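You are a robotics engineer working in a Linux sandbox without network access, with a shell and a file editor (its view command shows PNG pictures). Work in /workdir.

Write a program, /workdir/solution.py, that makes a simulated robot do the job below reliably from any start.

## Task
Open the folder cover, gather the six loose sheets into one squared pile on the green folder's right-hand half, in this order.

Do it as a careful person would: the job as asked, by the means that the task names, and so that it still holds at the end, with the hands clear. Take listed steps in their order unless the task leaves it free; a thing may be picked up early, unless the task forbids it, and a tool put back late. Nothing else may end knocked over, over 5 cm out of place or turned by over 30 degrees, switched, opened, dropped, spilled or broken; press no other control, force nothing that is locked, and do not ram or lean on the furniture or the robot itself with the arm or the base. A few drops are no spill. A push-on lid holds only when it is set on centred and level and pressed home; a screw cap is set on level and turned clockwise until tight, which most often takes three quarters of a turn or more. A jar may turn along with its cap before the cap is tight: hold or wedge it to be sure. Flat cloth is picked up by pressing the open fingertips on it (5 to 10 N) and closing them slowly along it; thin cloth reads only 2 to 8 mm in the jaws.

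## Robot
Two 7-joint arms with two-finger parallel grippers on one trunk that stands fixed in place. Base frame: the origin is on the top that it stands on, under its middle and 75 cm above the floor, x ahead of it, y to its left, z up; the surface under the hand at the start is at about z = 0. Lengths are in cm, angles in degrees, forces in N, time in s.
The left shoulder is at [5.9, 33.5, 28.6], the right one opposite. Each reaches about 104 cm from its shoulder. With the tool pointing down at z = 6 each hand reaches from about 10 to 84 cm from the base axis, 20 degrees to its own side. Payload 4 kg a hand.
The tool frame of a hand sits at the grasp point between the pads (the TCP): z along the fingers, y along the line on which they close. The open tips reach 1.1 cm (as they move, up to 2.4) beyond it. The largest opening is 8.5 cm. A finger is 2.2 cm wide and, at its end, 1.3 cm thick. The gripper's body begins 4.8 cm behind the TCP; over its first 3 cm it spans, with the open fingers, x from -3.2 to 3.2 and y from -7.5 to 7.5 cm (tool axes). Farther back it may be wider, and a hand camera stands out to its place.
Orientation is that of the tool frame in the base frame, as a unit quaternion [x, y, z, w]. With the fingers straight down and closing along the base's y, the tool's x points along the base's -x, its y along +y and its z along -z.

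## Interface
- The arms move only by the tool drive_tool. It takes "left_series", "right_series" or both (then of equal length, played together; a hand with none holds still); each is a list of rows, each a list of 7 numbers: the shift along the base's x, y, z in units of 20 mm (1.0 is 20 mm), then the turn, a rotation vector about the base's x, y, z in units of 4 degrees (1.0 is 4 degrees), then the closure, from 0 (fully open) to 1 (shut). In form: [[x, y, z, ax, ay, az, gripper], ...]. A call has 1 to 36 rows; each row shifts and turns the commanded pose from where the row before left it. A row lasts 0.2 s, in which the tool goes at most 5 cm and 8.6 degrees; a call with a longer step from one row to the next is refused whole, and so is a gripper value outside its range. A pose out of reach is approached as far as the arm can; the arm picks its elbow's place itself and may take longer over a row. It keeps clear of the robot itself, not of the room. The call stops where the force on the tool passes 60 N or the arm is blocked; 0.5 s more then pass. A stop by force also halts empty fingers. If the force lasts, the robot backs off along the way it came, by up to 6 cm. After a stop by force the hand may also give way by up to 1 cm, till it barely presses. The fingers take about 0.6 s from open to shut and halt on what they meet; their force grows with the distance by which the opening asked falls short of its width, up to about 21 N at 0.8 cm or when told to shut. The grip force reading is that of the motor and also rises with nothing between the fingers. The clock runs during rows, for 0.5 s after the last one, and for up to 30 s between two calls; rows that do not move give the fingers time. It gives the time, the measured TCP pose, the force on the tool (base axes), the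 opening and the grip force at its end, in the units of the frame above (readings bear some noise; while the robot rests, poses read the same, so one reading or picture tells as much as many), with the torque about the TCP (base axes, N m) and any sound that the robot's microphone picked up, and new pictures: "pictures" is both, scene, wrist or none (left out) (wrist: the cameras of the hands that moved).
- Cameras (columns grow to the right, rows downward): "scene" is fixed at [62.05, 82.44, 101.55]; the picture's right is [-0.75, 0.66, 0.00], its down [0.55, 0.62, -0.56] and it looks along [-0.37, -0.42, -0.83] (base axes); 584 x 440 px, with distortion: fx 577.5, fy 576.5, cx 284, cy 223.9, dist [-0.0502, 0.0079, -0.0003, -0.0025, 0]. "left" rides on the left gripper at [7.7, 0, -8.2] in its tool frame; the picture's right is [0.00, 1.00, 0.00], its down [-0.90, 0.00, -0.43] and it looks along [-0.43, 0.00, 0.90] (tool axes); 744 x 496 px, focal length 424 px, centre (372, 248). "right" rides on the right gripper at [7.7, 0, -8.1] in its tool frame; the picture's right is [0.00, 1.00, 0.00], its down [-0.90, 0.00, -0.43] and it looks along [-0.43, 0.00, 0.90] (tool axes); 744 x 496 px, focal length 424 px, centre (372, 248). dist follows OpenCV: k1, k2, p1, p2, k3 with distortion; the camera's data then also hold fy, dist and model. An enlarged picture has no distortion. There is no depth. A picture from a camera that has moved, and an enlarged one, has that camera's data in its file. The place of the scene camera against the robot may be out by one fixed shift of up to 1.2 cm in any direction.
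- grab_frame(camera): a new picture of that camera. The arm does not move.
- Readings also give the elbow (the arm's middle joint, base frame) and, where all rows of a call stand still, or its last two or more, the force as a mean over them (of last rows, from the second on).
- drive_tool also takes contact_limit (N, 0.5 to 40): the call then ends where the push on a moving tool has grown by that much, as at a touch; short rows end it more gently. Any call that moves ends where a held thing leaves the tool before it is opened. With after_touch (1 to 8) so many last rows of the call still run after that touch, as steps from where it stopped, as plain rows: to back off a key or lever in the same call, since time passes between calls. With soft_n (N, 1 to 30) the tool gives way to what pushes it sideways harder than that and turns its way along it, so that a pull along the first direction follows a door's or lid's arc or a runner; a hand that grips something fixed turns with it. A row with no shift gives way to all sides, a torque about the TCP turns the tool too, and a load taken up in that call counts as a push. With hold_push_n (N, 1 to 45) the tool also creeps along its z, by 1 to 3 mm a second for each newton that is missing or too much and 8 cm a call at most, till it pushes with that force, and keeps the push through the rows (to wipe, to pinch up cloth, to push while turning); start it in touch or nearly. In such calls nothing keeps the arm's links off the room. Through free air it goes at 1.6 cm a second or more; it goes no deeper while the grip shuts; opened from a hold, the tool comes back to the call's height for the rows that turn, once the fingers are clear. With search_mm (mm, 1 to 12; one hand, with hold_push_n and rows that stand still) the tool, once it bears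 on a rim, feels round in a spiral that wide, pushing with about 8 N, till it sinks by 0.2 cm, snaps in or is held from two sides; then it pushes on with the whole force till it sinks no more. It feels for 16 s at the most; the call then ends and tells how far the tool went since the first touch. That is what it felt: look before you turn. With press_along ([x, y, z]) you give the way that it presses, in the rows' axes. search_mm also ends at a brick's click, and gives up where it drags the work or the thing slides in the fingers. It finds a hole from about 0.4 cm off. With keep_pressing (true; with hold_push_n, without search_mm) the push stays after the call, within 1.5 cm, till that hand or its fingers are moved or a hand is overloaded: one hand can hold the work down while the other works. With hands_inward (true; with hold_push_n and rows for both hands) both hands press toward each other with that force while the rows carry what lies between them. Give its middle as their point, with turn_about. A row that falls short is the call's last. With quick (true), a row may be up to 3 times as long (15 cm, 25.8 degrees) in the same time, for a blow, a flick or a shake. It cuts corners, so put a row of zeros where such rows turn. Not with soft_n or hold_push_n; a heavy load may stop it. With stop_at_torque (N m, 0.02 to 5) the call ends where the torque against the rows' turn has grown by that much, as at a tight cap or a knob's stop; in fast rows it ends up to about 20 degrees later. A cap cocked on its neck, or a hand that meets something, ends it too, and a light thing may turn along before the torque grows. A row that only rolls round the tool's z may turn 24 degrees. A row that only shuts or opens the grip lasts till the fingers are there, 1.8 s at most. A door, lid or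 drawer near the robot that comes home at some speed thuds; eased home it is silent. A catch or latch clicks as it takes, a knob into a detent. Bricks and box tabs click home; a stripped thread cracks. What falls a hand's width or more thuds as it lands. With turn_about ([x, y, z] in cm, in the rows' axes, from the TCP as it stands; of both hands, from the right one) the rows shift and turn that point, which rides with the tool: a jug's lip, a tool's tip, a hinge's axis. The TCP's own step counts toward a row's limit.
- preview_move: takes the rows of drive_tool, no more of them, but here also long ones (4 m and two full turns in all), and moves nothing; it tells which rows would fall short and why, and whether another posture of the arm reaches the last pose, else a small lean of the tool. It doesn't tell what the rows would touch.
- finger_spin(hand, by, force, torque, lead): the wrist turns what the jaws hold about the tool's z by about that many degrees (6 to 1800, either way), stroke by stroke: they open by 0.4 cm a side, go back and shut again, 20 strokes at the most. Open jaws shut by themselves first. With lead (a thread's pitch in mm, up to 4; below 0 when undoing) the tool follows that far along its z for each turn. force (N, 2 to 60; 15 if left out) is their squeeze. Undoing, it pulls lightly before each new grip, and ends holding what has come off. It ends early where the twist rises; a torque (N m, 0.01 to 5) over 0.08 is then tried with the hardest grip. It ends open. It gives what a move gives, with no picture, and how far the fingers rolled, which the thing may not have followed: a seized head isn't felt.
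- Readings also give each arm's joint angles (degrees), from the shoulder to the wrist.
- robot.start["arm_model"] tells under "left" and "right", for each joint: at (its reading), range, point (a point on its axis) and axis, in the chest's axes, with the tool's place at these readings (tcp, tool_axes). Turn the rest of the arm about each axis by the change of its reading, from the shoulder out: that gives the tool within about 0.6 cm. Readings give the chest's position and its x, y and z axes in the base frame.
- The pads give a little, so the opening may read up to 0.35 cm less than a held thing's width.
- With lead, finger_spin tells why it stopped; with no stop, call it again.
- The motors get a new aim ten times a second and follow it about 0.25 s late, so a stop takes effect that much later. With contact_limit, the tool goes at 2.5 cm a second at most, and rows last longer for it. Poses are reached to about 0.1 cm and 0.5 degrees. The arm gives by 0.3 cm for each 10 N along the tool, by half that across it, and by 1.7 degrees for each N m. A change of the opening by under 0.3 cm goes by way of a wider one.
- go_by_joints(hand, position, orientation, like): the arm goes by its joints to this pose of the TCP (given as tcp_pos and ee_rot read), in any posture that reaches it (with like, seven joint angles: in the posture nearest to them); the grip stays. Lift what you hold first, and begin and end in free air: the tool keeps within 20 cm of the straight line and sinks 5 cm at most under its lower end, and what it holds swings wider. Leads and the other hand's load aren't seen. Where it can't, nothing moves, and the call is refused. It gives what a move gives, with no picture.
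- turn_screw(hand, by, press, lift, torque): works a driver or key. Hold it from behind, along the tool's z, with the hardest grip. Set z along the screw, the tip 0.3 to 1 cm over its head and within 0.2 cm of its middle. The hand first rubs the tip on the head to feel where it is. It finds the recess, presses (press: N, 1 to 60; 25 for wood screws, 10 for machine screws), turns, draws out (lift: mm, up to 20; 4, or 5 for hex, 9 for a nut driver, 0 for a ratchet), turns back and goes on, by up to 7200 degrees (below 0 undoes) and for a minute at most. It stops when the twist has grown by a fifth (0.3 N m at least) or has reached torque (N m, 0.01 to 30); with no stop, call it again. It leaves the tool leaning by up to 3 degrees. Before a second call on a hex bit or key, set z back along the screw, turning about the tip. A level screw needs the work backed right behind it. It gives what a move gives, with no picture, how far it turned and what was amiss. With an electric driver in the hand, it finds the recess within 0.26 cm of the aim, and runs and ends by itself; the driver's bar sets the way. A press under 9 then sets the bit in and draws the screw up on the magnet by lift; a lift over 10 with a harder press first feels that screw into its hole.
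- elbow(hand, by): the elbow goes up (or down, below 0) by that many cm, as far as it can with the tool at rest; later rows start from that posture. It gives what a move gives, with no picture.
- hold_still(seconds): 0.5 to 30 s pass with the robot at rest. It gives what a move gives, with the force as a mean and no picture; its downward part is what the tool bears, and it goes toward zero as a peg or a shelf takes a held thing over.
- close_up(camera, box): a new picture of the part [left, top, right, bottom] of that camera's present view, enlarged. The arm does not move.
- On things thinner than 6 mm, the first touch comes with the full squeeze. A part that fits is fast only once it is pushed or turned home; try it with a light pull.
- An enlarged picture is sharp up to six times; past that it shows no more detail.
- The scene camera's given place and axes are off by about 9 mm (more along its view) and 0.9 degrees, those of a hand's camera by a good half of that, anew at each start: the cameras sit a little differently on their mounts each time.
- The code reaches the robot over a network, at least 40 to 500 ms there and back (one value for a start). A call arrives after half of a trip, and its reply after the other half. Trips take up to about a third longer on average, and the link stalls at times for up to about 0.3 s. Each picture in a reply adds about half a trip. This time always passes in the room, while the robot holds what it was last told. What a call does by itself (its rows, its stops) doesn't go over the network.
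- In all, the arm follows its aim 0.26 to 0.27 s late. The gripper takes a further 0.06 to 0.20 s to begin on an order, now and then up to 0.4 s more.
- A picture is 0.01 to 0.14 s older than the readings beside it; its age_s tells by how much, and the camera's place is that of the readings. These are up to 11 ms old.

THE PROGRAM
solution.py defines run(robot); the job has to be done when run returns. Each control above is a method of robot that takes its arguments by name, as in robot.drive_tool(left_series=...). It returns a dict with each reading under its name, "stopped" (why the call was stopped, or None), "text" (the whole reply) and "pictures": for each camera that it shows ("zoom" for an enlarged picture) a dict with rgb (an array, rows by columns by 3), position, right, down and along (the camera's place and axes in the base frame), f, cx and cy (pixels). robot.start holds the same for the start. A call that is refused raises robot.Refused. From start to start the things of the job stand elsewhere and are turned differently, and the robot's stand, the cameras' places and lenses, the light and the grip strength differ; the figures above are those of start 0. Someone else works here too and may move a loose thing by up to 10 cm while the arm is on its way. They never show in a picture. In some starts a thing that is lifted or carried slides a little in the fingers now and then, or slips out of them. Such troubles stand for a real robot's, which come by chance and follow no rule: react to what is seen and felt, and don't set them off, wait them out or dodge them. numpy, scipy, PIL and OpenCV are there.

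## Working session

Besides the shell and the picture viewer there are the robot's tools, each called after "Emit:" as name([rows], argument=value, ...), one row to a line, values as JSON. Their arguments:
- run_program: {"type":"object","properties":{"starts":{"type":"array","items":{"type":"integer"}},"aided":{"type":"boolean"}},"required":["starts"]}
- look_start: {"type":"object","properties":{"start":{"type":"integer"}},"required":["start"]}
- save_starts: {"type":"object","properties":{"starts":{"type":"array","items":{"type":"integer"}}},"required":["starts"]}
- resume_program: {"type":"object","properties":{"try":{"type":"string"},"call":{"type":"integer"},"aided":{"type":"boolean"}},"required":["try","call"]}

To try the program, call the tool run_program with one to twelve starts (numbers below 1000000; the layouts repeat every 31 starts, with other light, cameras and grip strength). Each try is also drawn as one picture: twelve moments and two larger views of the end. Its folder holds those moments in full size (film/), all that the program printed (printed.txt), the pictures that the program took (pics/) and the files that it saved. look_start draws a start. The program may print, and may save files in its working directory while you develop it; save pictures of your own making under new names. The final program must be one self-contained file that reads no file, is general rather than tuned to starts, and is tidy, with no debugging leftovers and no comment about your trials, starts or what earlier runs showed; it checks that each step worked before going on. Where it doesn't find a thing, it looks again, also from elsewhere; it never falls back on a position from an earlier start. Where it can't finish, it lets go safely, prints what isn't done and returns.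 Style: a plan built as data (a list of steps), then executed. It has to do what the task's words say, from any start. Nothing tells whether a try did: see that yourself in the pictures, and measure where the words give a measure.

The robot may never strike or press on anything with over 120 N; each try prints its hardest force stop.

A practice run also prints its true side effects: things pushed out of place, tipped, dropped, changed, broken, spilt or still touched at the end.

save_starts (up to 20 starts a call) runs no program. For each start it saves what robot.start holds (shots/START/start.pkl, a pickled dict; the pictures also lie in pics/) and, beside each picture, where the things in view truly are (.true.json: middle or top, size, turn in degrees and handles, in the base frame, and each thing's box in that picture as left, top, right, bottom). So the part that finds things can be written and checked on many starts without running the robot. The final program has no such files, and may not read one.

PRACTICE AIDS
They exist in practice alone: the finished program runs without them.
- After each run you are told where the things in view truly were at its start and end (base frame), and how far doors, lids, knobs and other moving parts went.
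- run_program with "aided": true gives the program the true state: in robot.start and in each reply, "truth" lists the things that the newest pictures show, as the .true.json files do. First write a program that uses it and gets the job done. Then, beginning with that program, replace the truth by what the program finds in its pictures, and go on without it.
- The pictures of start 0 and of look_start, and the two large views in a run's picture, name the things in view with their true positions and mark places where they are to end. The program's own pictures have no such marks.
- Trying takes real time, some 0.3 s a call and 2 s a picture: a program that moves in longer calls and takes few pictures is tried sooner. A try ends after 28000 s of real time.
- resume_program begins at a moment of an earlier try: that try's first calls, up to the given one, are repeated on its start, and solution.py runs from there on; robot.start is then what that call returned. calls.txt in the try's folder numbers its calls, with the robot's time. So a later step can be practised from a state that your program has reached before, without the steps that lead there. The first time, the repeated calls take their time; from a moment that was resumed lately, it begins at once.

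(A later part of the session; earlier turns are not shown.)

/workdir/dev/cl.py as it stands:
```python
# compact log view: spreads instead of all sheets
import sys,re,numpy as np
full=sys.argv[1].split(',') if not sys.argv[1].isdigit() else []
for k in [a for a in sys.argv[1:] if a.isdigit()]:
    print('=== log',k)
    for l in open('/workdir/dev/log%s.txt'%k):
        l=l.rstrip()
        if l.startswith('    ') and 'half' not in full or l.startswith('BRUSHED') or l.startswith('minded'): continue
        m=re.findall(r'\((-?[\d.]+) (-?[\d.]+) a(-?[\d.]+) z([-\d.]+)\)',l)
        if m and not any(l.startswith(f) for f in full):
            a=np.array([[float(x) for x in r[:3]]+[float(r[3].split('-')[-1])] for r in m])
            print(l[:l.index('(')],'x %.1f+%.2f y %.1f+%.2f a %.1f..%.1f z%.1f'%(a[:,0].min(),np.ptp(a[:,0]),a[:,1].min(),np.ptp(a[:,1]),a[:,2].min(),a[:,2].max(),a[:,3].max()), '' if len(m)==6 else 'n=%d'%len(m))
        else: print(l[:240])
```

Emit:
run_program(starts=[0,1,2,3,6,9,10,28,15,25], aided=true)

```text
start 0: the program ran to its end; ended at 475 s after 281 calls; force stops 0; side effects: none; picture: runs/026_start0/film.png
truly, at the start (base frame, cm): folder cover middle [22.9, 60.3, 0.4], turned to -0.3 degrees (shut 0.0, open 180.0); sheet of paper middle [42.8, 31.5, 0.0]; sheet of paper middle [46.6, 16.7, 0.0]; sheet of paper middle [47.9, -4.7, 0.0]; sheet of paper middle [48.2, 5.4, 0.1]; sheet of paper middle [38.0, 23.5, 0.1]; sheet of paper middle [37.9, 2.8, 0.1]; green folder middle [22.3, 60.6, 0.3], turned 154.0 degrees; right monitor screen middle [42.0, -24.8, 25.2], turned to 1.6 degrees (shut 0.0, open 12.0); right monitor dimmer key middle [24.7, -21.9, 11.8], slid to -0.0 (shut 0.0, open 0.2); right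 monitor brighter key middle [22.5, -21.8, 11.7], slid to -0.0 (shut 0.0, open 0.2); right monitor power key middle [19.9, -21.7, 11.6], slid to -0.0 (shut 0.0, open 0.2); left monitor screen middle [63.6, 65.4, 25.3], turned to 0.0 degrees (shut 0.0, open 12.0)
truly, at the end (base frame, cm): folder cover middle [31.5, 49.9, 0.3], turned to 179.0 degrees (shut 0.0, open 180.0); sheet of paper middle [36.2, 21.8, 0.2]; sheet of paper middle [36.3, 21.7, 0.3]; sheet of paper middle [36.2, 21.7, 0.4]; sheet of paper middle [35.6, 22.6, 0.4]; sheet of paper middle [34.6, 23.8, 0.5]; sheet of paper middle [32.6, 25.9, 0.4]; green folder middle [32.4, 26.0, 0.3], turned -88.0 degrees; left monitor brighter key middle [62.4, 45.3, 12.5], slid to -0.0 (shut 0.0, open 0.2); left monitor power key middle [62.6, 42.7, 12.5], slid to -0.0 (shut 0.0, open 0.2); left monitor dimmer key middle [62.3, 47.5, 12.5], slid to -0.0 (shut 0.0, open 0.2); left mouse right button middle [64.0, 47.6, 2.2], slid to -0.0 (shut 0.0, open 0.1); left mouse wheel middle [65.0, 46.3, 1.9], turned to 0.0 degrees (shut 0.0, open 360.0); left mouse left button middle [66.6, 46.0, 2.2], slid to -0.0 (shut 0.0, open 0.1); left computer mouse middle [66.8, 49.0, 1.6], turned -123.0 degrees; alt key middle [70.1, 43.1, 4.1], slid to -0.0 (shut 0.0, open 0.3)
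truly, parts that move: folder cover turns from 0 (shut) to 180 (open) degrees: -0.3 at the start, -0.3 to -0.3 on the way, -0.3 at the end; right monitor screen turns from 0 (shut) to 12 (open) degrees: 1.6 at the start, 1.6 to 1.6 on the way, 1.6 at the end; right monitor dimmer key slides from 0 (shut) to 2 (open) mm: -0 at the start, -0 to -0 on the way, -0 at the end; right monitor brighter key slides from 0 (shut) to 2 (open) mm: -0 at the start, -0 to -0 on the way, -0 at the end; right monitor power key slides from 0 (shut) to 2 (open) mm: -0 at the start, -0 to -0 on the way, -0 at the end; left monitor screen turns from 0 (shut) to 12 (open) degrees: 0 at the start, 0 to 0 on the way, 0 at the end; right mouse right button slides from 0 (shut) to 1 (open) mm: -0 at the start, -0 to -0 on the way, -0 at the end; right mouse wheel turns from 0 (shut) to 360 (open) degrees: 0 at the start, 0 to 0 on the way, 0 at the end
log 3

start 1: the program ran to its end; ended at 522 s after 301 calls; force stops 0; side effects: none; picture: runs/026_start1/film.png
truly, at the start (base frame, cm): folder cover middle [23.6, 63.9, 0.4], turned to -0.3 degrees (shut 0.0, open 180.0); sheet of paper middle [47.8, 36.5, 0.0]; sheet of paper middle [51.6, 21.7, 0.0]; sheet of paper middle [52.9, 0.3, 0.0]; sheet of paper middle [53.2, 10.4, 0.1]; sheet of paper middle [43.0, 28.5, 0.1]; sheet of paper middle [42.9, 7.8, 0.1]; green folder middle [23.1, 63.7, 0.3], turned -163.0 degrees; right monitor screen middle [47.0, -19.8, 25.2], turned to 1.6 degrees (shut 0.0, open 12.0); right monitor tilt joint middle [46.8, -22.7, 26.2], turned to 0.0 degrees (shut -5.0, open 22.0); right monitor dimmer key middle [29.7, -16.9, 11.8], slid to -0.0 (shut 0.0, open 0.2); right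 monitor brighter key middle [27.5, -16.8, 11.7], slid to -0.0 (shut 0.0, open 0.2); right monitor height slide middle [48.0, -24.6, 26.2], slid to 4.67 (shut 0.0, open 10.0); right monitor middle [48.2, -21.9, 17.3], turned 177.0 degrees; paper clip middle [50.3, -16.2, 1.2], turned 177.0 degrees; right mouse cord middle [42.0, -21.4, 1.3]
truly, at the end (base frame, cm): folder cover middle [36.6, 50.7, 0.3], turned to 179.0 degrees (shut 0.0, open 180.0); sheet of paper middle [33.4, 26.9, 0.2]; sheet of paper middle [33.3, 26.9, 0.4]; sheet of paper middle [33.3, 27.0, 0.5]; sheet of paper middle [33.3, 26.9, 0.5]; sheet of paper middle [33.3, 26.7, 0.5]; green folder middle [33.3, 27.0, 0.3], turned -98.0 degrees; left mouse right button middle [69.0, 52.6, 2.2], slid to -0.0 (shut 0.0, open 0.1); left mouse wheel middle [70.0, 51.3, 1.9], turned to 0.0 degrees (shut 0.0, open 360.0); left mouse left button middle [71.6, 51.0, 2.2], slid to -0.0 (shut 0.0, open 0.1); left computer mouse middle [71.8, 54.0, 1.6], turned -123.0 degrees; space key middle [75.1, 41.1, 4.1], slid to -0.0 (shut 0.0, open 0.3); alt key middle [75.1, 48.1, 4.1], slid to -0.0 (shut 0.0, open 0.3); left mouse cord middle [73.7, 38.2, -3.6]; fn key middle [75.1, 50.5, 4.1], slid to -0.0 (shut 0.0, open 0.3); right alt key middle [75.1, 34.0, 4.1], slid to -0.0 (shut 0.0, open 0.3)
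truly, parts that move: folder cover turns from 0 (shut) to 180 (open) degrees: -0.3 at the start, -0.3 to -0.3 on the way, -0.3 at the end; right monitor screen turns from 0 (shut) to 12 (open) degrees: 1.6 at the start, 1.6 to 1.6 on the way, 1.6 at the end; right monitor tilt joint turns from -5 (shut) to 22 (open) degrees: 0 at the start, 0 to 0 on the way, 0 at the end; right monitor dimmer key slides from 0 (shut) to 2 (open) mm: -0 at the start, -0 to -0 on the way, -0 at the end; right monitor brighter key slides from 0 (shut) to 2 (open) mm: -0 at the start, -0 to -0 on the way, -0 at the end; right monitor height slide slides from 0 (shut) to 100 (open) mm: 46.7 at the start, 46.7 to 46.7 on the way, 46.7 at the end; right mouse right button slides from 0 (shut) to 1 (open) mm: -0 at the start, -0 to -0 on the way, -0 at the end; right mouse wheel turns from 0 (shut) to 360 (open) degrees: 0 at the start, 0 to 0 on the way, 0 at the end
log 7

start 2: the program ran to its end; ended at 481 s after 335 calls; force stops 0; side effects: none; picture: runs/026_start2/film.png
truly, at the start (base frame, cm): folder cover middle [28.9, 64.9, 0.4], turned to -0.3 degrees (shut 0.0, open 180.0); sheet of paper middle [47.8, 36.5, 0.0]; sheet of paper middle [51.6, 21.7, 0.0]; sheet of paper middle [52.9, 0.3, 0.0]; sheet of paper middle [53.2, 10.4, 0.1]; sheet of paper middle [43.0, 28.5, 0.1]; sheet of paper middle [42.9, 7.8, 0.1]; green folder middle [28.4, 65.2, 0.3], turned 147.0 degrees; right monitor screen middle [47.0, -19.8, 25.2], turned to 1.6 degrees (shut 0.0, open 12.0); right monitor dimmer key middle [29.7, -16.9, 11.8], slid to -0.0 (shut 0.0, open 0.2); right monitor brighter key middle [27.5, -16.8, 11.7], slid to -0.0 (shut 0.0, open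 0.2); right monitor middle [48.2, -21.9, 17.3], turned 177.0 degrees; left monitor screen middle [68.5, 70.4, 25.3], turned to 0.0 degrees (shut 0.0, open 12.0); left monitor dimmer key middle [67.3, 52.5, 12.5], slid to -0.0 (shut 0.0, open 0.2); left monitor brighter key middle [67.4, 50.3, 12.5], slid to -0.0 (shut 0.0, open 0.2); left monitor power key middle [67.6, 47.7, 12.5], slid to -0.0 (shut 0.0, open 0.2)
truly, at the end (base frame, cm): folder cover middle [34.6, 49.6, 0.3], turned to 179.0 degrees (shut 0.0, open 180.0); sheet of paper middle [34.6, 25.3, 0.2]; sheet of paper middle [34.6, 25.3, 0.3]; sheet of paper middle [34.6, 25.2, 0.3]; sheet of paper middle [34.6, 25.4, 0.4]; sheet of paper middle [34.5, 25.4, 0.4]; sheet of paper middle [34.4, 25.5, 0.5]; green folder middle [34.4, 25.6, 0.3], turned -90.0 degrees; left monitor power key middle [67.6, 47.7, 12.5], slid to -0.0 (shut 0.0, open 0.2); left monitor brighter key middle [67.4, 50.3, 12.5], slid to -0.0 (shut 0.0, open 0.2); left monitor dimmer key middle [67.3, 52.5, 12.5], slid to -0.0 (shut 0.0, open 0.2); left mouse right button middle [69.0, 52.6, 2.2], slid to -0.0 (shut 0.0, open 0.1); left mouse wheel middle [70.0, 51.3, 1.9], turned to 0.0 degrees (shut 0.0, open 360.0); left mouse left button middle [71.6, 51.0, 2.2], slid to -0.0 (shut 0.0, open 0.1); left computer mouse middle [71.8, 54.0, 1.6], turned -123.0 degrees; space key middle [75.1, 41.1, 4.1], slid to -0.0 (shut 0.0, open 0.3)
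truly, parts that move: folder cover turns from 0 (shut) to 180 (open) degrees: -0.3 at the start, -0.3 to -0.3 on the way, -0.3 at the end; right monitor screen turns from 0 (shut) to 12 (open) degrees: 1.6 at the start, 1.6 to 1.6 on the way, 1.6 at the end; right monitor dimmer key slides from 0 (shut) to 2 (open) mm: -0 at the start, -0 to -0 on the way, -0 at the end; right monitor brighter key slides from 0 (shut) to 2 (open) mm: -0 at the start, -0 to -0 on the way, -0 at the end; left monitor screen turns from 0 (shut) to 12 (open) degrees: 0 at the start, 0 to 0 on the way, 0 at the end; left monitor dimmer key slides from 0 (shut) to 2 (open) mm: -0 at the start, -0 to -0 on the way, -0 at the end; left monitor brighter key slides from 0 (shut) to 2 (open) mm: -0 at the start, -0 to -0 on the way, -0 at the end; left monitor power key slides from 0 (shut) to 2 (open) mm: -0 at the start, -0 to -0 on the way, -0 at the end
log 2

start 3: the program ran to its end; ended at 518 s after 299 calls; force stops 0; side effects: none; picture: runs/026_start3/film.png
truly, at the start (base frame, cm): folder cover middle [29.8, 63.0, 0.4], turned to -0.3 degrees (shut 0.0, open 180.0); sheet of paper middle [47.8, 36.5, 0.0]; sheet of paper middle [51.6, 21.7, 0.0]; sheet of paper middle [52.9, 0.3, 0.0]; sheet of paper middle [53.2, 10.4, 0.1]; sheet of paper middle [43.0, 28.5, 0.1]; sheet of paper middle [42.9, 7.8, 0.1]; green folder middle [29.3, 63.3, 0.3], turned 155.0 degrees; right monitor screen middle [47.0, -19.8, 25.2], turned to 1.6 degrees (shut 0.0, open 12.0); right monitor dimmer key middle [29.7, -16.9, 11.8], slid to -0.0 (shut 0.0, open 0.2); right monitor brighter key middle [27.5, -16.8, 11.7], slid to -0.0 (shut 0.0, open 0.2); right monitor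 power key middle [24.9, -16.7, 11.6], slid to -0.0 (shut 0.0, open 0.2); right monitor middle [48.2, -21.9, 17.3], turned 177.0 degrees; paper clip middle [50.3, -16.2, 1.2], turned 177.0 degrees; right mouse cord middle [42.0, -21.4, 1.3]; right mouse right button middle [54.4, -21.3, 3.3], slid to -0.0 (shut 0.0, open 0.1)
truly, at the end (base frame, cm): folder cover middle [33.1, 54.3, 0.3], turned to 179.0 degrees (shut 0.0, open 180.0); sheet of paper middle [36.4, 27.2, 1.1]; sheet of paper middle [35.0, 27.8, 2.1]; sheet of paper middle [34.9, 27.9, 2.2]; sheet of paper middle [34.7, 28.1, 2.4]; sheet of paper middle [33.2, 29.7, 2.4]; sheet of paper middle [32.8, 29.8, 2.5]; green folder middle [33.3, 30.4, 0.3], turned -89.0 degrees; left monitor power key middle [67.6, 47.7, 12.5], slid to -0.0 (shut 0.0, open 0.2); left monitor brighter key middle [67.4, 50.3, 12.5], slid to -0.0 (shut 0.0, open 0.2); left monitor dimmer key middle [67.3, 52.5, 12.5], slid to -0.0 (shut 0.0, open 0.2); left mouse right button middle [69.0, 52.6, 2.2], slid to -0.0 (shut 0.0, open 0.1); left mouse wheel middle [70.0, 51.3, 1.9], turned to 0.0 degrees (shut 0.0, open 360.0); left mouse left button middle [71.6, 51.0, 2.2], slid to -0.0 (shut 0.0, open 0.1); left computer mouse middle [71.8, 54.0, 1.6], turned -123.0 degrees; alt key middle [75.1, 48.1, 4.1], slid to -0.0 (shut 0.0, open 0.3)
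truly, parts that move: folder cover turns from 0 (shut) to 180 (open) degrees: -0.3 at the start, -0.3 to -0.3 on the way, -0.3 at the end; right monitor screen turns from 0 (shut) to 12 (open) degrees: 1.6 at the start, 1.6 to 1.6 on the way, 1.6 at the end; right monitor dimmer key slides from 0 (shut) to 2 (open) mm: -0 at the start, -0 to -0 on the way, -0 at the end; right monitor brighter key slides from 0 (shut) to 2 (open) mm: -0 at the start, -0 to -0 on the way, -0 at the end; right monitor power key slides from 0 (shut) to 2 (open) mm: -0 at the start, -0 to -0 on the way, -0 at the end; right mouse right button slides from 0 (shut) to 1 (open) mm: -0 at the start, -0 to -0 on the way, -0 at the end; right mouse left button slides from 0 (shut) to 1 (open) mm: -0 at the start, -0 to -0 on the way, -0 at the end; left monitor power key slides from 0 (shut) to 2 (open) mm: -0 at the start, -0 to -0 on the way, -0 at the end
log 6

start 6: the program ran to its end; ended at 649 s after 397 calls; force stops 3, the hardest at 60 N; side effects: mouse l was pushed out of place; keyboard was pushed out of place; mouse l cord was pushed out of place; key home was pressed out of turn; key pgup was pressed out of turn; key i was pressed out of turn; picture: runs/026_start6/film.png
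truly, at the start (base frame, cm): folder cover middle [32.6, 37.4, 0.4], turned to -0.3 degrees (shut 0.0, open 180.0); sheet of paper middle [42.8, 11.5, 0.0]; sheet of paper middle [46.6, -3.3, 0.0]; sheet of paper middle [47.9, -24.7, 0.0]; sheet of paper middle [48.2, -14.6, 0.1]; sheet of paper middle [38.0, 3.5, 0.1]; sheet of paper middle [37.9, -17.2, 0.1]; green folder middle [32.1, 37.8, 0.3], turned 149.0 degrees; left monitor screen middle [63.5, 45.4, 25.3], turned to 0.0 degrees (shut 0.0, open 12.0); left monitor power key middle [62.6, 22.7, 12.5], slid to -0.0 (shut 0.0, open 0.2); left monitor tilt joint middle [66.5, 45.6, 26.2], turned to 1.7 degrees (shut -5.0, open 22.0); left monitor brighter key middle [62.4, 25.3, 12.5], slid to -0.0 (shut 0.0, open 0.2); left monitor dimmer key middle [62.3, 27.5, 12.5], slid to -0.0 (shut 0.0, open 0.2); left monitor height slide middle [69.2, 46.1, 26.3], slid to 4.82 (shut 0.0, open 10.0); left key middle [70.1, -0.7, 4.1], slid to -0.0 (shut 0.0, open 0.3); right ctrl key middle [70.1, 1.9, 4.1], slid to -0.0 (shut 0.0, open 0.3)
truly, at the end (base frame, cm): folder cover middle [30.4, 69.9, 0.0], turned to 180.9 degrees (shut 0.0, open 180.0); sheet of paper middle [19.7, 21.4, 0.0]; sheet of paper middle [20.3, 20.7, 0.1]; sheet of paper middle [19.2, 21.6, 0.1]; sheet of paper middle [20.8, 20.2, 0.2]; sheet of paper middle [8.4, 22.9, 0.1]; sheet of paper middle [8.2, 23.1, 0.2]; green folder middle [20.9, 47.9, 0.3], turned -113.0 degrees; left mouse right button middle [39.5, 20.4, 2.2], slid to -0.0 (shut 0.0, open 0.1); left computer mouse middle [42.3, 21.4, 1.6], turned -130.0 degrees; left mouse wheel middle [40.3, 18.9, 1.9], turned to -27.3 degrees (shut 0.0, open 360.0); left mouse left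 button middle [41.8, 18.4, 2.1], slid to 0.1 (shut 0.0, open 0.1); ctrl key middle [46.5, 21.9, 4.0], slid to -0.0 (shut 0.0, open 0.3); fn key middle [45.4, 19.8, 4.0], slid to -0.0 (shut 0.0, open 0.3); alt key middle [44.3, 17.7, 3.9], slid to -0.0 (shut 0.0, open 0.3); shift key middle [47.7, 20.2, 3.6], slid to -0.0 (shut 0.0, open 0.3)
truly, parts that move: folder cover turns from 0 (shut) to 180 (open) degrees: -0.3 at the start, -0.3 to -0.3 on the way, -0.3 at the end; left monitor screen turns from 0 (shut) to 12 (open) degrees: 0 at the start, 0 to 0 on the way, 0 at the end; left monitor power key slides from 0 (shut) to 2 (open) mm: -0 at the start, -0 to -0 on the way, -0 at the end; left monitor tilt joint turns from -5 (shut) to 22 (open) degrees: 1.7 at the start, 1.7 to 1.7 on the way, 1.7 at the end; left monitor brighter key slides from 0 (shut) to 2 (open) mm: -0 at the start, -0 to -0 on the way, -0 at the end; left monitor dimmer key slides from 0 (shut) to 2 (open) mm: -0 at the start, -0 to -0 on the way, -0 at the end; left monitor height slide slides from 0 (shut) to 100 (open) mm: 48.2 at the start, 48.2 to 48.2 on the way, 48.2 at the end; left key slides from 0 (shut) to 3 (open) mm: -0 at the start, -0 to -0 on the way, -0 at the end
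log 0

start 9: the program ran to its end; ended at 506 s after 329 calls; force stops 0; side effects: none; picture: runs/026_start9/film.png
truly, at the start (base frame, cm): folder cover middle [31.5, 40.2, 0.4], turned to -0.3 degrees (shut 0.0, open 180.0); sheet of paper middle [42.8, 11.5, 0.0]; sheet of paper middle [46.6, -3.3, 0.0]; sheet of paper middle [47.9, -24.7, 0.0]; sheet of paper middle [48.2, -14.6, 0.1]; sheet of paper middle [38.0, 3.5, 0.1]; sheet of paper middle [37.9, -17.2, 0.1]; green folder middle [31.5, 40.8, 0.3], turned 90.0 degrees; left monitor power key middle [62.6, 22.7, 12.5], slid to -0.0 (shut 0.0, open 0.2); left monitor brighter key middle [62.4, 25.3, 12.5], slid to -0.0 (shut 0.0, open 0.2); left monitor screen middle [63.5, 45.4, 25.3], turned to 0.0 degrees (shut 0.0, open 12.0); left monitor dimmer key middle [62.3, 27.5, 12.5], slid to -0.0 (shut 0.0, open 0.2)
truly, at the end (base frame, cm): folder cover middle [36.1, 45.3, 0.3], turned to 179.0 degrees (shut 0.0, open 180.0); sheet of paper middle [34.9, 19.2, 0.2]; sheet of paper middle [34.9, 19.2, 0.2]; sheet of paper middle [34.9, 19.2, 0.3]; sheet of paper middle [34.8, 19.3, 0.3]; sheet of paper middle [34.8, 19.5, 0.4]; sheet of paper middle [34.6, 20.1, 0.4]; green folder middle [35.9, 21.3, 0.3], turned -91.0 degrees; left monitor dimmer key middle [62.3, 27.5, 12.5], slid to -0.0 (shut 0.0, open 0.2); left mouse right button middle [64.0, 27.6, 2.2], slid to -0.0 (shut 0.0, open 0.1); left mouse wheel middle [65.0, 26.3, 1.9], turned to 0.0 degrees (shut 0.0, open 360.0); left computer mouse middle [66.8, 29.0, 1.6], turned -123.0 degrees; left mouse left button middle [66.6, 26.0, 2.2], slid to -0.0 (shut 0.0, open 0.1); left monitor screen middle [63.5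, 45.4, 25.3], turned to 0.0 degrees (shut 0.0, open 12.0); left monitor middle [67.3, 46.0, 17.3], turned -87.0 degrees; left mouse cord middle [68.7, 13.2, -3.6]
truly, parts that move: folder cover turns from 0 (shut) to 180 (open) degrees: -0.3 at the start, -0.3 to -0.3 on the way, -0.3 at the end; left monitor power key slides from 0 (shut) to 2 (open) mm: -0 at the start, -0 to -0 on the way, -0 at the end; left monitor brighter key slides from 0 (shut) to 2 (open) mm: -0 at the start, -0 to -0 on the way, -0 at the end; left monitor screen turns from 0 (shut) to 12 (open) degrees: 0 at the start, 0 to 0 on the way, 0 at the end; left monitor dimmer key slides from 0 (shut) to 2 (open) mm: -0 at the start, -0 to -0 on the way, -0 at the end; right mouse right button slides from 0 (shut) to 1 (open) mm: -0 at the start, -0 to -0 on the way, -0 at the end; right mouse left button slides from 0 (shut) to 1 (open) mm: -0 at the start, -0 to -0 on the way, -0 at the end; right monitor screen turns from 0 (shut) to 12 (open) degrees: 1.6 at the start, 1.6 to 1.6 on the way, 1.6 at the end
log 1

start 10: the program ran to its end; ended at 478 s after 286 calls; force stops 0; side effects: none; picture: runs/026_start10/film.png
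truly, at the start (base frame, cm): folder cover middle [29.1, 40.8, 0.4], turned to -0.3 degrees (shut 0.0, open 180.0); sheet of paper middle [42.8, 11.5, 0.0]; sheet of paper middle [46.6, -3.3, 0.0]; sheet of paper middle [47.9, -24.7, 0.0]; sheet of paper middle [48.2, -14.6, 0.1]; sheet of paper middle [38.0, 3.5, 0.1]; sheet of paper middle [37.9, -17.2, 0.1]; green folder middle [28.5, 40.8, 0.3], turned 178.0 degrees; left monitor screen middle [63.5, 45.4, 25.3], turned to 0.0 degrees (shut 0.0, open 12.0); left monitor brighter key middle [62.4, 25.3, 12.5], slid to -0.0 (shut 0.0, open 0.2); left monitor dimmer key middle [62.3, 27.5, 12.5], slid to -0.0 (shut 0.0, open 0.2)
truly, at the end (base frame, cm): folder cover middle [36.4, 46.6, 0.3], turned to 179.0 degrees (shut 0.0, open 180.0); sheet of paper middle [37.4, 22.7, 0.1]; sheet of paper middle [37.4, 22.7, 0.2]; sheet of paper middle [37.4, 22.8, 0.3]; sheet of paper middle [37.4, 22.8, 0.3]; sheet of paper middle [37.4, 22.8, 0.3]; green folder middle [37.5, 22.7, 0.3], turned -87.0 degrees; left monitor dimmer key middle [62.3, 27.5, 12.5], slid to -0.0 (shut 0.0, open 0.2); left monitor brighter key middle [62.4, 25.3, 12.5], slid to -0.0 (shut 0.0, open 0.2); left monitor power key middle [62.6, 22.7, 12.5], slid to -0.0 (shut 0.0, open 0.2); left mouse right button middle [64.0, 27.6, 2.2], slid to -0.0 (shut 0.0, open 0.1); left mouse wheel middle [65.0, 26.3, 1.9], turned to 0.0 degrees (shut 0.0, open 360.0); left computer mouse middle [66.8, 29.0, 1.6], turned -123.0 degrees; left monitor screen middle [63.5, 45.4, 25.3], turned to 0.0 degrees (shut 0.0, open 12.0); left mouse left button middle [66.6, 26.0, 2.2], slid to -0.0 (shut 0.0, open 0.1); left monitor middle [67.3, 46.0, 17.3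], turned -87.0 degrees
truly, parts that move: folder cover turns from 0 (shut) to 180 (open) degrees: -0.3 at the start, -0.3 to -0.3 on the way, -0.3 at the end; left monitor screen turns from 0 (shut) to 12 (open) degrees: 0 at the start, 0 to 0 on the way, 0 at the end; left monitor brighter key slides from 0 (shut) to 2 (open) mm: -0 at the start, -0 to -0 on the way, -0 at the end; left monitor dimmer key slides from 0 (shut) to 2 (open) mm: -0 at the start, -0 to -0 on the way, -0 at the end; right mouse right button slides from 0 (shut) to 1 (open) mm: -0 at the start, -0 to -0 on the way, -0 at the end; right mouse left button slides from 0 (shut) to 1 (open) mm: -0 at the start, -0 to -0 on the way, -0 at the end; right monitor screen turns from 0 (shut) to 12 (open) degrees: 1.6 at the start, 1.6 to 1.6 on the way, 1.6 at the end; keypad enter key slides from 0 (shut) to 3 (open) mm: -0 at the start, -0 to -0 on the way, -0 at the end
log 4

start 28: the program ran to its end; ended at 417 s after 239 calls; force stops 26, the hardest at 88 N; side effects: mouse l was pushed out of place; keyboard was pushed out of place; monitor l was pushed out of place; video cable was pushed out of place; picture: runs/026_start28/film.png
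truly, at the start (base frame, cm): folder cover middle [31.1, 37.6, 0.4], turned to -0.3 degrees (shut 0.0, open 180.0); sheet of paper middle [37.8, 11.5, 0.0]; sheet of paper middle [41.6, -3.3, 0.0]; sheet of paper middle [42.9, -24.7, 0.0]; sheet of paper middle [43.2, -14.6, 0.1]; sheet of paper middle [33.0, 3.5, 0.1]; sheet of paper middle [32.9, -17.2, 0.1]; green folder middle [31.1, 38.2, 0.3], turned 96.0 degrees; left monitor screen middle [58.5, 45.4, 25.3], turned to 0.0 degrees (shut 0.0, open 12.0); left monitor tilt joint middle [61.5, 45.6, 26.2], turned to 1.7 degrees (shut -5.0, open 22.0); left monitor height slide middle [64.2, 46.1, 26.3], slid to 4.82 (shut 0.0, open 10.0); left monitor power key middle [57.6, 22.7, 12.5], slid to -0.0 (shut 0.0, open 0.2); left monitor brighter key middle [57.4, 25.3, 12.5], slid to -0.0 (shut 0.0, open 0.2); left monitor dimmer key middle [57.3, 27.5, 12.5], slid to -0.0 (shut 0.0, open 0.2); left monitor middle [62.3, 46.0, 17.3], turned -87.0 degrees; sym key middle [65.1, 6.6, 4.1], slid to -0.0 (shut 0.0, open 0.3)
truly, at the end (base frame, cm): folder cover middle [34.1, 57.7, 0.1], turned to 180.0 degrees (shut 0.0, open 180.0); sheet of paper middle [27.5, 18.9, 0.4]; sheet of paper middle [25.9, 14.8, 0.6]; sheet of paper middle [24.9, 11.8, 0.6]; sheet of paper middle [29.0, 14.7, 0.8]; sheet of paper middle [25.8, 29.6, 0.5]; sheet of paper middle [24.5, 34.6, 0.5]; green folder middle [30.1, 34.1, 0.3], turned -100.0 degrees; ctrl key middle [53.4, 22.0, 3.8], slid to -0.0 (shut 0.0, open 0.3); left monitor middle [52.7, 26.5, 17.4], turned -43.0 degrees; left monitor screen middle [50.2, 23.6, 24.3], turned to 11.5 degrees (shut 0.0, open 12.0); shift key middle [55.4, 21.6, 3.9], slid to -0.0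 (shut 0.0, open 0.3); left monitor tilt joint middle [52.4, 25.6, 25.2], turned to 2.0 degrees (shut -5.0, open 22.0); caps key middle [57.1, 22.6, 4.0], slid to -0.0 (shut 0.0, open 0.3); left monitor height slide middle [54.0, 27.9, 25.3], slid to 3.71 (shut 0.0, open 10.0); letter z key middle [56.3, 18.6, 4.0], slid to -0.0 (shut 0.0, open 0.3)
truly, parts that move: folder cover turns from 0 (shut) to 180 (open) degrees: -0.3 at the start, -0.3 to -0.3 on the way, -0.3 at the end; left monitor screen turns from 0 (shut) to 12 (open) degrees: 0 at the start, -0.9 to 0 on the way, -0.9 at the end; left monitor tilt joint turns from -5 (shut) to 22 (open) degrees: 1.7 at the start, 1.7 to 1.7 on the way, 1.7 at the end; left monitor height slide slides from 0 (shut) to 100 (open) mm: 48.2 at the start, 0 to 48.2 on the way, 37.1 at the end; left monitor power key slides from 0 (shut) to 2 (open) mm: -0 at the start, -0 to -0 on the way, -0 at the end; left monitor brighter key slides from 0 (shut) to 2 (open) mm: -0 at the start, -0 to -0 on the way, -0 at the end; left monitor dimmer key slides from 0 (shut) to 2 (open) mm: -0 at the start, -0 to -0 on the way, -0 at the end; sym key slides from 0 (shut) to 3 (open) mm: -0 at the start, -0 to -0 on the way, -0 at the end
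log 9

start 15: the program ran to its end; ended at 463 s after 321 calls; force stops 0; side effects: none; picture: runs/026_start15/film.png
truly, at the start (base frame, cm): folder cover middle [35.3, 42.9, 0.4], turned to -0.3 degrees (shut 0.0, open 180.0); sheet of paper middle [47.8, 11.5, 0.0]; sheet of paper middle [51.6, -3.3, 0.0]; sheet of paper middle [52.9, -24.7, 0.0]; sheet of paper middle [53.2, -14.6, 0.1]; sheet of paper middle [43.0, 3.5, 0.1]; sheet of paper middle [42.9, -17.2, 0.1]; green folder middle [35.0, 43.5, 0.3], turned 112.0 degrees; left monitor screen middle [68.5, 45.4, 25.3], turned to 0.0 degrees (shut 0.0, open 12.0); left monitor power key middle [67.6, 22.7, 12.5], slid to -0.0 (shut 0.0, open 0.2); left monitor brighter key middle [67.4, 25.3, 12.5], slid to -0.0 (shut 0.0, open 0.2); left monitor dimmer key middle [67.3, 27.5, 12.5], slid to -0.0 (shut 0.0, open 0.2)
truly, at the end (base frame, cm): folder cover middle [36.0, 45.7, 0.3], turned to 179.0 degrees (shut 0.0, open 180.0); sheet of paper middle [33.3, 21.8, 0.2]; sheet of paper middle [33.3, 21.8, 0.4]; sheet of paper middle [33.3, 21.8, 0.5]; sheet of paper middle [33.3, 21.9, 0.6]; sheet of paper middle [33.3, 21.9, 0.6]; sheet of paper middle [33.3, 21.9, 0.6]; green folder middle [33.4, 21.9, 0.3], turned -96.0 degrees; left mouse right button middle [69.0, 27.6, 2.2], slid to -0.0 (shut 0.0, open 0.1); left monitor screen middle [68.5, 45.4, 25.3], turned to 0.0 degrees (shut 0.0, open 12.0); left computer mouse middle [71.8, 29.0, 1.6], turned -123.0 degrees; left mouse left button middle [71.6, 26.0, 2.2], slid to -0.0 (shut 0.0, open 0.1); left monitor middle [72.3, 46.0, 17.3], turned -87.0 degrees; space key middle [75.1, 16.1, 4.1], slid to -0.0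 (shut 0.0, open 0.3); letter v key middle [76.9, 18.2, 3.6], slid to -0.0 (shut 0.0, open 0.3); letter b key middle [76.9, 16.3, 3.6], slid to -0.0 (shut 0.0, open 0.3)
truly, parts that move: folder cover turns from 0 (shut) to 180 (open) degrees: -0.3 at the start, -0.3 to -0.3 on the way, -0.3 at the end; left monitor screen turns from 0 (shut) to 12 (open) degrees: 0 at the start, 0 to 0 on the way, 0 at the end; left monitor power key slides from 0 (shut) to 2 (open) mm: -0 at the start, -0 to -0 on the way, -0 at the end; left monitor brighter key slides from 0 (shut) to 2 (open) mm: -0 at the start, -0 to -0 on the way, -0 at the end; left monitor dimmer key slides from 0 (shut) to 2 (open) mm: -0 at the start, -0 to -0 on the way, -0 at the end; right mouse right button slides from 0 (shut) to 1 (open) mm: -0 at the start, -0 to -0 on the way, -0 at the end; right mouse left button slides from 0 (shut) to 1 (open) mm: -0 at the start, -0 to -0 on the way, -0 at the end; right monitor screen turns from 0 (shut) to 12 (open) degrees: 1.6 at the start, 1.6 to 1.6 on the way, 1.6 at the end
log 8

start 25: the program ran to its end; ended at 500 s after 301 calls; force stops 0; side effects: none; picture: runs/026_start25/film.png
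truly, at the start (base frame, cm): folder cover middle [22.5, 59.9, 0.4], turned to -0.3 degrees (shut 0.0, open 180.0); sheet of paper middle [42.8, 31.5, 0.0]; sheet of paper middle [46.6, 16.7, 0.0]; sheet of paper middle [47.9, -4.7, 0.0]; sheet of paper middle [48.2, 5.4, 0.1]; sheet of paper middle [38.0, 23.5, 0.1]; sheet of paper middle [37.9, 2.8, 0.1]; green folder middle [22.5, 59.3, 0.3], turned -91.0 degrees; right monitor screen middle [42.0, -24.8, 25.2], turned to 1.6 degrees (shut 0.0, open 12.0); right monitor tilt joint middle [41.8, -27.7, 26.2], turned to 0.0 degrees (shut -5.0, open 22.0); right monitor height slide middle [43.0, -29.6, 26.2], slid to 4.67 (shut 0.0, open 10.0)
truly, at the end (base frame, cm): folder cover middle [34.2, 49.3, 0.3], turned to 179.0 degrees (shut 0.0, open 180.0); sheet of paper middle [35.2, 25.6, 0.2]; sheet of paper middle [35.2, 25.6, 0.2]; sheet of paper middle [35.2, 25.4, 0.2]; sheet of paper middle [35.2, 25.4, 0.3]; sheet of paper middle [35.2, 25.6, 0.3]; sheet of paper middle [35.2, 25.6, 0.4]; green folder middle [35.4, 25.4, 0.3], turned -87.0 degrees; left monitor power key middle [62.6, 42.7, 12.5], slid to -0.0 (shut 0.0, open 0.2); left monitor brighter key middle [62.4, 45.3, 12.5], slid to -0.0 (shut 0.0, open 0.2); left monitor dimmer key middle [62.3, 47.5, 12.5], slid to -0.0 (shut 0.0, open 0.2); left mouse right button middle [64.0, 47.6, 2.2], slid to -0.0 (shut 0.0, open 0.1); left mouse wheel middle [65.0, 46.3, 1.9], turned to 0.0 degrees (shut 0.0, open 360.0); left mouse left button middle [66.6, 46.0, 2.2], slid to -0.0 (shut 0.0, open 0.1); left computer mouse middle [66.8, 49.0, 1.6], turned -123.0 degrees; alt key middle [70.1, 43.1, 4.1], slid to -0.0 (shut 0.0, open 0.3)
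truly, parts that move: folder cover turns from 0 (shut) to 180 (open) degrees: -0.3 at the start, -0.3 to -0.3 on the way, -0.3 at the end; right monitor screen turns from 0 (shut) to 12 (open) degrees: 1.6 at the start, 1.6 to 1.6 on the way, 1.6 at the end; right monitor tilt joint turns from -5 (shut) to 22 (open) degrees: 0 at the start, 0 to 0 on the way, 0 at the end; right monitor height slide slides from 0 (shut) to 100 (open) mm: 46.7 at the start, 46.7 to 46.7 on the way, 46.7 at the end; right mouse right button slides from 0 (shut) to 1 (open) mm: -0 at the start, -0 to -0 on the way, -0 at the end; keypad dot key slides from 0 (shut) to 3 (open) mm: -0 at the start, -0 to -0 on the way, -0 at the end; keypad enter key slides from 0 (shut) to 3 (open) mm: -0 at the start, -0 to -0 on the way, -0 at the end; keypad zero key slides from 0 (shut) to 3 (open) mm: -0 at the start, -0 to -0 on the way, -0 at the end
log 5
```

```bash
cd /workdir; for k in 3 7 2 6 1; do python dev/cl.py $k | grep -v -E '^(closed|stroke|steered|start|drawn|pressed|in |up |70|  back|  again)' | cut -c1-170; done
```

```text
=== log 3
open t170 cover 179.0 base [33.5, 42.8] -103.0 0 FL [0.3 0.5 0.6] FR [0.5 1.1 0.3]
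free t304  x 36.1+0.10 y 9.7+0.10 a -0.2..0.2 z0.3 
arched t326 F [33.5, 42.8] -103.0  x 9.4+0.03 y -31.8+0.05 a 12.6..13.0 z2.4 
near t329 F [33.5, 42.8] -103.0  x 8.2+0.03 y -26.9+0.06 a 12.2..12.7 z3.0 
entered t332 F [33.5, 42.8] -103.0  x 7.0+0.06 y -21.9+0.10 a 12.6..12.9 z3.0 
flat t335 F [33.5, 42.8] -103.0  x 6.9+0.03 y -21.7+0.06 a 12.6..13.0 z0.8 
TRIAL side catches 0 worst 0.2 end k[15.4 -5.9] y4 d[0.1 0.1 0.1 0.1 0.1 0.2] z0.9
  out k[10.9  7.7] y-8 d[0.9 0.7 0.6 0.6 0.5 0.3] z0.9
TRIAL diag catches 0 worst 0.9 end k[14.3 -5.9] y2 d[0.6 0.4 0.4 0.4 0.4 0.2] z0.7
  out k[9.9 8.2] y-10 d[0.8 0.6 0.5 0.5 0.5 0.2] z0.9
CATCH side k[13.7  4.6] y-11 d[29.8  0.4  0.4  0.4  0.5  0.6] z3.4
TRIAL side catches 1 worst 29.8 end k[14.1 -5.4] y4 d[0.6 0.4 0.4 0.4 0.3 0.3] z1.0
  out k[9.5 8.8] y-8 d[0.6 0.5 0.4 0.4 0.4 0.3] z0.9
CATCH diag k[11.9 -2.3] y-1 d[29.8 29.8  1.1  1.   1.  29.9] z3.9
CATCH diag k[12.3 -4.1] y0 d[29.7  0.4  0.5  0.4  0.4  0.6] z2.2
TRIAL diag catches 2 worst 29.9 end k[12.9 -5.8] y2 d[0.1 0.3 0.2 0.3 0.3 0.3] z1.0
released t457 F [32.4, 26.0] -88.0  x 2.8+0.12 y -6.2+0.15 a -2.1..-1.8 z1.0 
dragged t474 F [32.4, 26.0] -88.0  x 0.2+3.53 y -4.4+4.25 a -10.5..-0.3 z1.6 
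=== log 7
open t171 cover 179.0 base [32.9, 43.2] -102.0 0 FL [ 0.  -0.7  0.5] FR [ 0.8 -0.2 -0.1]
free t311  x 35.6+0.15 y 9.9+0.05 a 0.0..0.2 z0.3 
arched t334 F [32.9, 43.2] -102.0  x 9.1+0.03 y -32.2+0.06 a 12.0..12.2 z2.0 
near t338 F [32.9, 43.2] -102.0  x 7.9+0.02 y -26.6+0.10 a 12.0..12.2 z3.0 
entered t341 F [33.0, 45.1] -99.0  x 6.0+0.03 y -24.0+0.08 a 8.2..8.4 z2.9 
flat t344 F [33.1, 45.3] -98.0  x 5.4+0.02 y -24.1+0.05 a 7.6..7.8 z0.3 
CATCH side k[11.7  8.8] y-8 d[2.  2.  2.  2.  0.7 0.7] z5.1
CATCH   again k[12.   8.5] y-8 d[1.5 0.6 0.6 0.6 0.6 0.6] z4.1
TRIAL side catches 2 worst 2.0 end k[15.7 -6.7] y-1 d[0.3 0.1 0.1 0.1 0.1 0.1] z1.2
  out k[11.3  9.9] y-9 d[1.2 1.1 1.1 1.  0.8 0.3] z1.0
CATCH diag k[11.9  3.8] y-8 d[3.6 0.9 1.  0.9 0.9 0.9] z5.9
TRIAL diag catches 1 worst 3.6 end k[14.4 -7.3] y-3 d[0.8 0.8 0.8 0.7 0.6 0.1] z1.1
  out k[10.2  9.7] y-11 d[1.3 1.3 1.2 1.1 0.9 0.2] z1.2
CATCH side k[13.6  7. ] y-12 d[29.8  0.7  0.7  0.6  0.5 29.8] z3.1
TRIAL side catches 1 worst 29.8 end k[13.8 -7.8] y-5 d[0.9 1.  0.9 0.9 0.7 0.1] z1.2
  out k[9.7 9.6] y-12 d[1.  1.  0.9 0.9 0.7 0.1] z1.2
CATCH diag k[11.3 -4.3] y-9 d[29.8  0.7  0.6  0.6  0.5 29.8] z3.2
TRIAL diag catches 1 worst 29.8 end k[11.7 -7.9] y-8 d[0.2 0.2 0.2 0.2 0.1 0.2] z1.3
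released t502 F [33.3, 27.0] -98.0  x 2.7+0.15 y -6.1+0.14 a 7.0..8.0 z1.3 
dragged t521 F [33.3, 27.0] -98.0  x -0.0+0.09 y -0.3+0.27 a -0.6..0.6 z1.3 
=== log 2
open t158 cover 179.0 base [33.1, 43.5] -107.0 0 FL [0.1 0.1 0.8] FR [ 2.2  0.5 -0.7]
free t286  x 36.1+0.30 y 10.0+0.05 a -0.2..0.4 z0.3 
arched t307 F [33.1, 43.5] -107.0  x 12.2+0.03 y -31.3+0.06 a 16.6..17.2 z2.1 
near t310 F [33.1, 43.5] -107.0  x 9.2+0.04 y -27.1+0.05 a 17.0..17.4 z3.0 
entered t313 F [33.1, 45.6] -105.0  x 7.4+0.03 y -24.8+0.10 a 14.8..15.0 z2.8 
flat t315 F [33.2, 45.6] -104.0  x 6.9+0.10 y -24.7+0.03 a 13.8..13.8 z0.3 
CATCH diag k[11.4  9. ] y-14 d[0.  0.  0.  0.1 1.3 1.2] z3.8
CATCH   again k[11.9  8.8] y-14 d[0.  0.  0.  0.  1.7 1.6] z4.3
CATCH   again k[11.4  9. ] y-13 d[0.  0.  0.  0.1 1.4 1.3] z3.8
TRIAL diag catches 3 worst 1.3 end k[15.6 -6.7] y-1 d[0.  0.  0.1 0.1 0.1 0.1] z0.7
  out k[11.7 10.1] y-14 d[0.  0.  0.1 0.  0.  0. ] z0.7
CATCH side k[11.7  8.5] y-14 d[0.  1.5 0.5 0.5 0.6 0.5] z4.2
CATCH   again k[12.1  8.4] y-14 d[0.  0.  0.1 0.  2.1 2. ] z4.8
CATCH   again k[11.2  8.4] y-14 d[0.  0.  0.1 0.1 1.9 1.8] z4.5
TRIAL side catches 3 worst 1.5 end k[16.  -6.4] y0 d[0.  0.  0.2 0.1 0.1 0.1] z0.7
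  out k[12.2 10.3] y-13 d[0.  0.  0.2 0.  0.  0. ] z0.7
CATCH diag k[12.1  9.4] y-13 d[0.9 0.9 1.  0.2 0.3 0.2] z3.2
CATCH   again k[12.5  9. ] y-13 d[0.  1.4 1.5 1.4 1.4 1.3] z3.9
CATCH   again k[11.7  9.1] y-13 d[0.  0.  0.2 0.1 1.2 1.1] z3.6
CATCH diag k[12.2  7.7] y-13 d[1.7 0.4 0.6 0.5 0.6 0.5] z4.0
CATCH diag k[13.2  2.3] y-9 d[29.7  0.5  0.5  0.4  0.4  0.4] z2.1
TRIAL diag catches 5 worst 29.7 end k[15.6 -6.7] y-1 d[0.  0.1 0.2 0.1 0.1 0.1] z0.8
  out k[11.7 10.2] y-14 d[0.  0.  0.2 0.1 0.1 0.1] z0.9
CATCH side k[16.2 -2.7] y-5 d[29.7  0.4  0.5  0.4  0.4  0.4] z1.8
CATCH side k[16.1 -4.6] y-3 d[29.6  0.8  0.9  0.7  0.7  0.6] z2.3
TRIAL side catches 2 worst 29.7 end k[15.9 -6.7] y-1 d[0.  0.1 0.2 0.1 0.1 0.1] z0.7
released t465 F [34.4, 25.6] -90.0  x -0.5+0.05 y -5.8+0.20 a -0.6..-0.2 z0.7 
dragged t481 F [34.4, 25.6] -90.0  x 0.0+0.25 y -0.4+0.32 a -2.4..-0.4 z0.8 
=== log 6
open t181 cover 179.0 base [32.9, 42.8] -102.0 0 FL [-0.4  0.4  0. ] FR [-0.2 -0.3  0.1]
free t319  x 36.0+0.15 y 10.0+0.05 a -0.4..0.2 z0.3 
arched t342 F [32.9, 42.8] -102.0  x 9.3+0.03 y -31.6+0.06 a 11.5..11.8 z2.1 
near t345 F [32.9, 42.8] -102.0  x 7.9+0.04 y -26.5+0.07 a 11.5..11.8 z2.8 
entered t348 F [33.0, 44.6] -99.0  x 5.9+0.06 y -24.0+0.02 a 8.3..8.6 z2.9 
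flat t351 F [33.2, 44.7] -98.0  x 5.2+0.05 y -24.1+0.06 a 7.6..7.8 z0.3 
CATCH diag k[11.8  9.2] y-8 d[1.3 1.4 1.3 1.4 1.3 1.4] z3.9
CATCH   again k[12.3  8.9] y-8 d[1.6 1.6 1.6 1.6 1.6 0.6] z4.6
CATCH   again k[11.6  8.9] y-8 d[1.5 1.5 1.5 1.5 1.5 1.5] z4.1
CATCH diag k[15.2 -6.6] y-1 d[29.7 29.8  0.6  0.4  0.3  0.1] z0.6
CATCH   again k[15.1 -7. ] y-2 d[29.6 29.7 29.7 29.7 29.7  0.3] z0.7
TRIAL diag catches 5 worst 29.8 end k[14.1 -7.2] y-2 d[29.6 29.7 29.7 29.7 29.7  0.3] z0.7
  out k[10.9  9.9] y-10 d[29.6 29.7 29.7 29.7 29.8  0.3] z0.6
TRIAL side catches 0 worst 29.7 end k[12.8 -7.3] y-6 d[29.6 29.7 29.7 29.7 29.7  0.3] z3.6
  out k[ 9.4 10. ] y-13 d[ 2.3 29.7 29.7  0.4  0.4  0.2] z2.7
TRIAL diag catches 0 worst 29.7 end k[12.6 -7.2] y-6 d[29.7 29.7 29.7  0.4  0.4  0.2] z2.6
  out k[ 8.8 10. ] y-14 d[29.7 29.7 29.7  0.4  0.4  0.2] z2.7
TRIAL side catches 0 worst 29.7 end k[13.5 -6.5] y-5 d[29.4 29.2 29.1 29.1 29.1 29.1] z10.5
released t497 F [33.5, 30.0] -90.0  x 2.0+0.42 y -11.4+1.02 a -30.1..-23.0 z5.1 
dragged t518 F [33.3, 30.4] -89.0  x -0.4+2.14 y -3.5+2.81 a -12.1..4.5 z4.8 
=== log 1
open t169 cover 180.0 base [33.1, 38.0] -100.0 0 FL [0.2 0.  0.3] FR [-0.1  0.4 -0.7]
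free t304  x 35.9+0.35 y 4.9+0.05 a -0.4..0.0 z0.3 
arched t326 F [33.1, 38.0] -100.0  x 8.0+0.03 y -32.3+0.13 a 9.4..9.9 z2.0 
near t330 F [33.1, 38.0] -100.0  x 7.2+0.03 y -26.3+0.10 a 9.6..10.0 z2.8 
entered t332 F [33.1, 39.8] -98.0  x 5.9+0.05 y -23.7+0.05 a 6.2..6.8 z3.2 
flat t336 F [33.3, 40.1] -98.0  x 5.8+0.06 y -23.8+0.05 a 6.8..7.4 z0.3 
CATCH side k[11.3  8.9] y-6 d[2.  2.1 2.  2.  2.  0.8] z5.6
CATCH   again k[11.8  8.7] y-6 d[1.4 0.6 0.5 0.5 0.5 0.6] z3.9
CATCH side k[16.1 -2.9] y-2 d[29.7  0.5  0.4  0.4 29.7 29.7] z1.9
TRIAL side catches 3 worst 29.7 end k[16.2 -6.5] y1 d[0.1 0.  0.1 0.1 0.1 0.1] z0.6
  out k[11.7 10.3] y-6 d[0.1 0.  0.1 0.1 0.1 0.1] z0.9
TRIAL diag catches 0 worst 0.1 end k[15.9 -6.4] y1 d[0.1 0.1 0.1 0.  0.1 0.1] z0.7
  out k[11.6 10.3] y-6 d[0.1 0.1 0.1 0.1 0.1 0.1] z0.7
CATCH side k[11.6  8.8] y-6 d[1.1 1.2 0.3 0.3 0.3 0.3] z3.6
CATCH   again k[12.1  8.5] y-6 d[1.4 1.5 1.3 0.4 0.4 0.4] z4.1
TRIAL side catches 2 worst 1.2 end k[16.3 -6.5] y1 d[0.1 0.1 0.1 0.  0.1 0.1] z0.7
  out k[11.7 10.3] y-6 d[0.1 0.1 0.1 0.1 0.1 0.1] z0.7
CATCH diag k[11.7  9.3] y-6 d[0.5 0.7 0.1 0.1 0.1 0.1] z2.7
CATCH   again k[12.1  9. ] y-6 d[0.8 0.8 0.2 0.3 0.3 0.3] z3.0
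CATCH diag k[12.   6.1] y-5 d[29.7  0.4  0.2  0.2 29.7 29.7] z2.7
CATCH   again k[12.3  5.9] y-5 d[29.7  0.3  0.2  0.2  0.2  0.2] z3.3
TRIAL diag catches 4 worst 29.7 end k[15.5 -6.7] y-0 d[0.1 0.1 0.1 0.1 0.1 0.1] z1.6
released t488 F [35.9, 21.3] -91.0  x -0.1+0.05 y -5.6+0.10 a -0.2..0.4 z1.2 
dragged t506 F [35.9, 21.3] -91.0  x -1.3+0.29 y -2.2+0.90 a -9.4..-3.6 z1.2 
```

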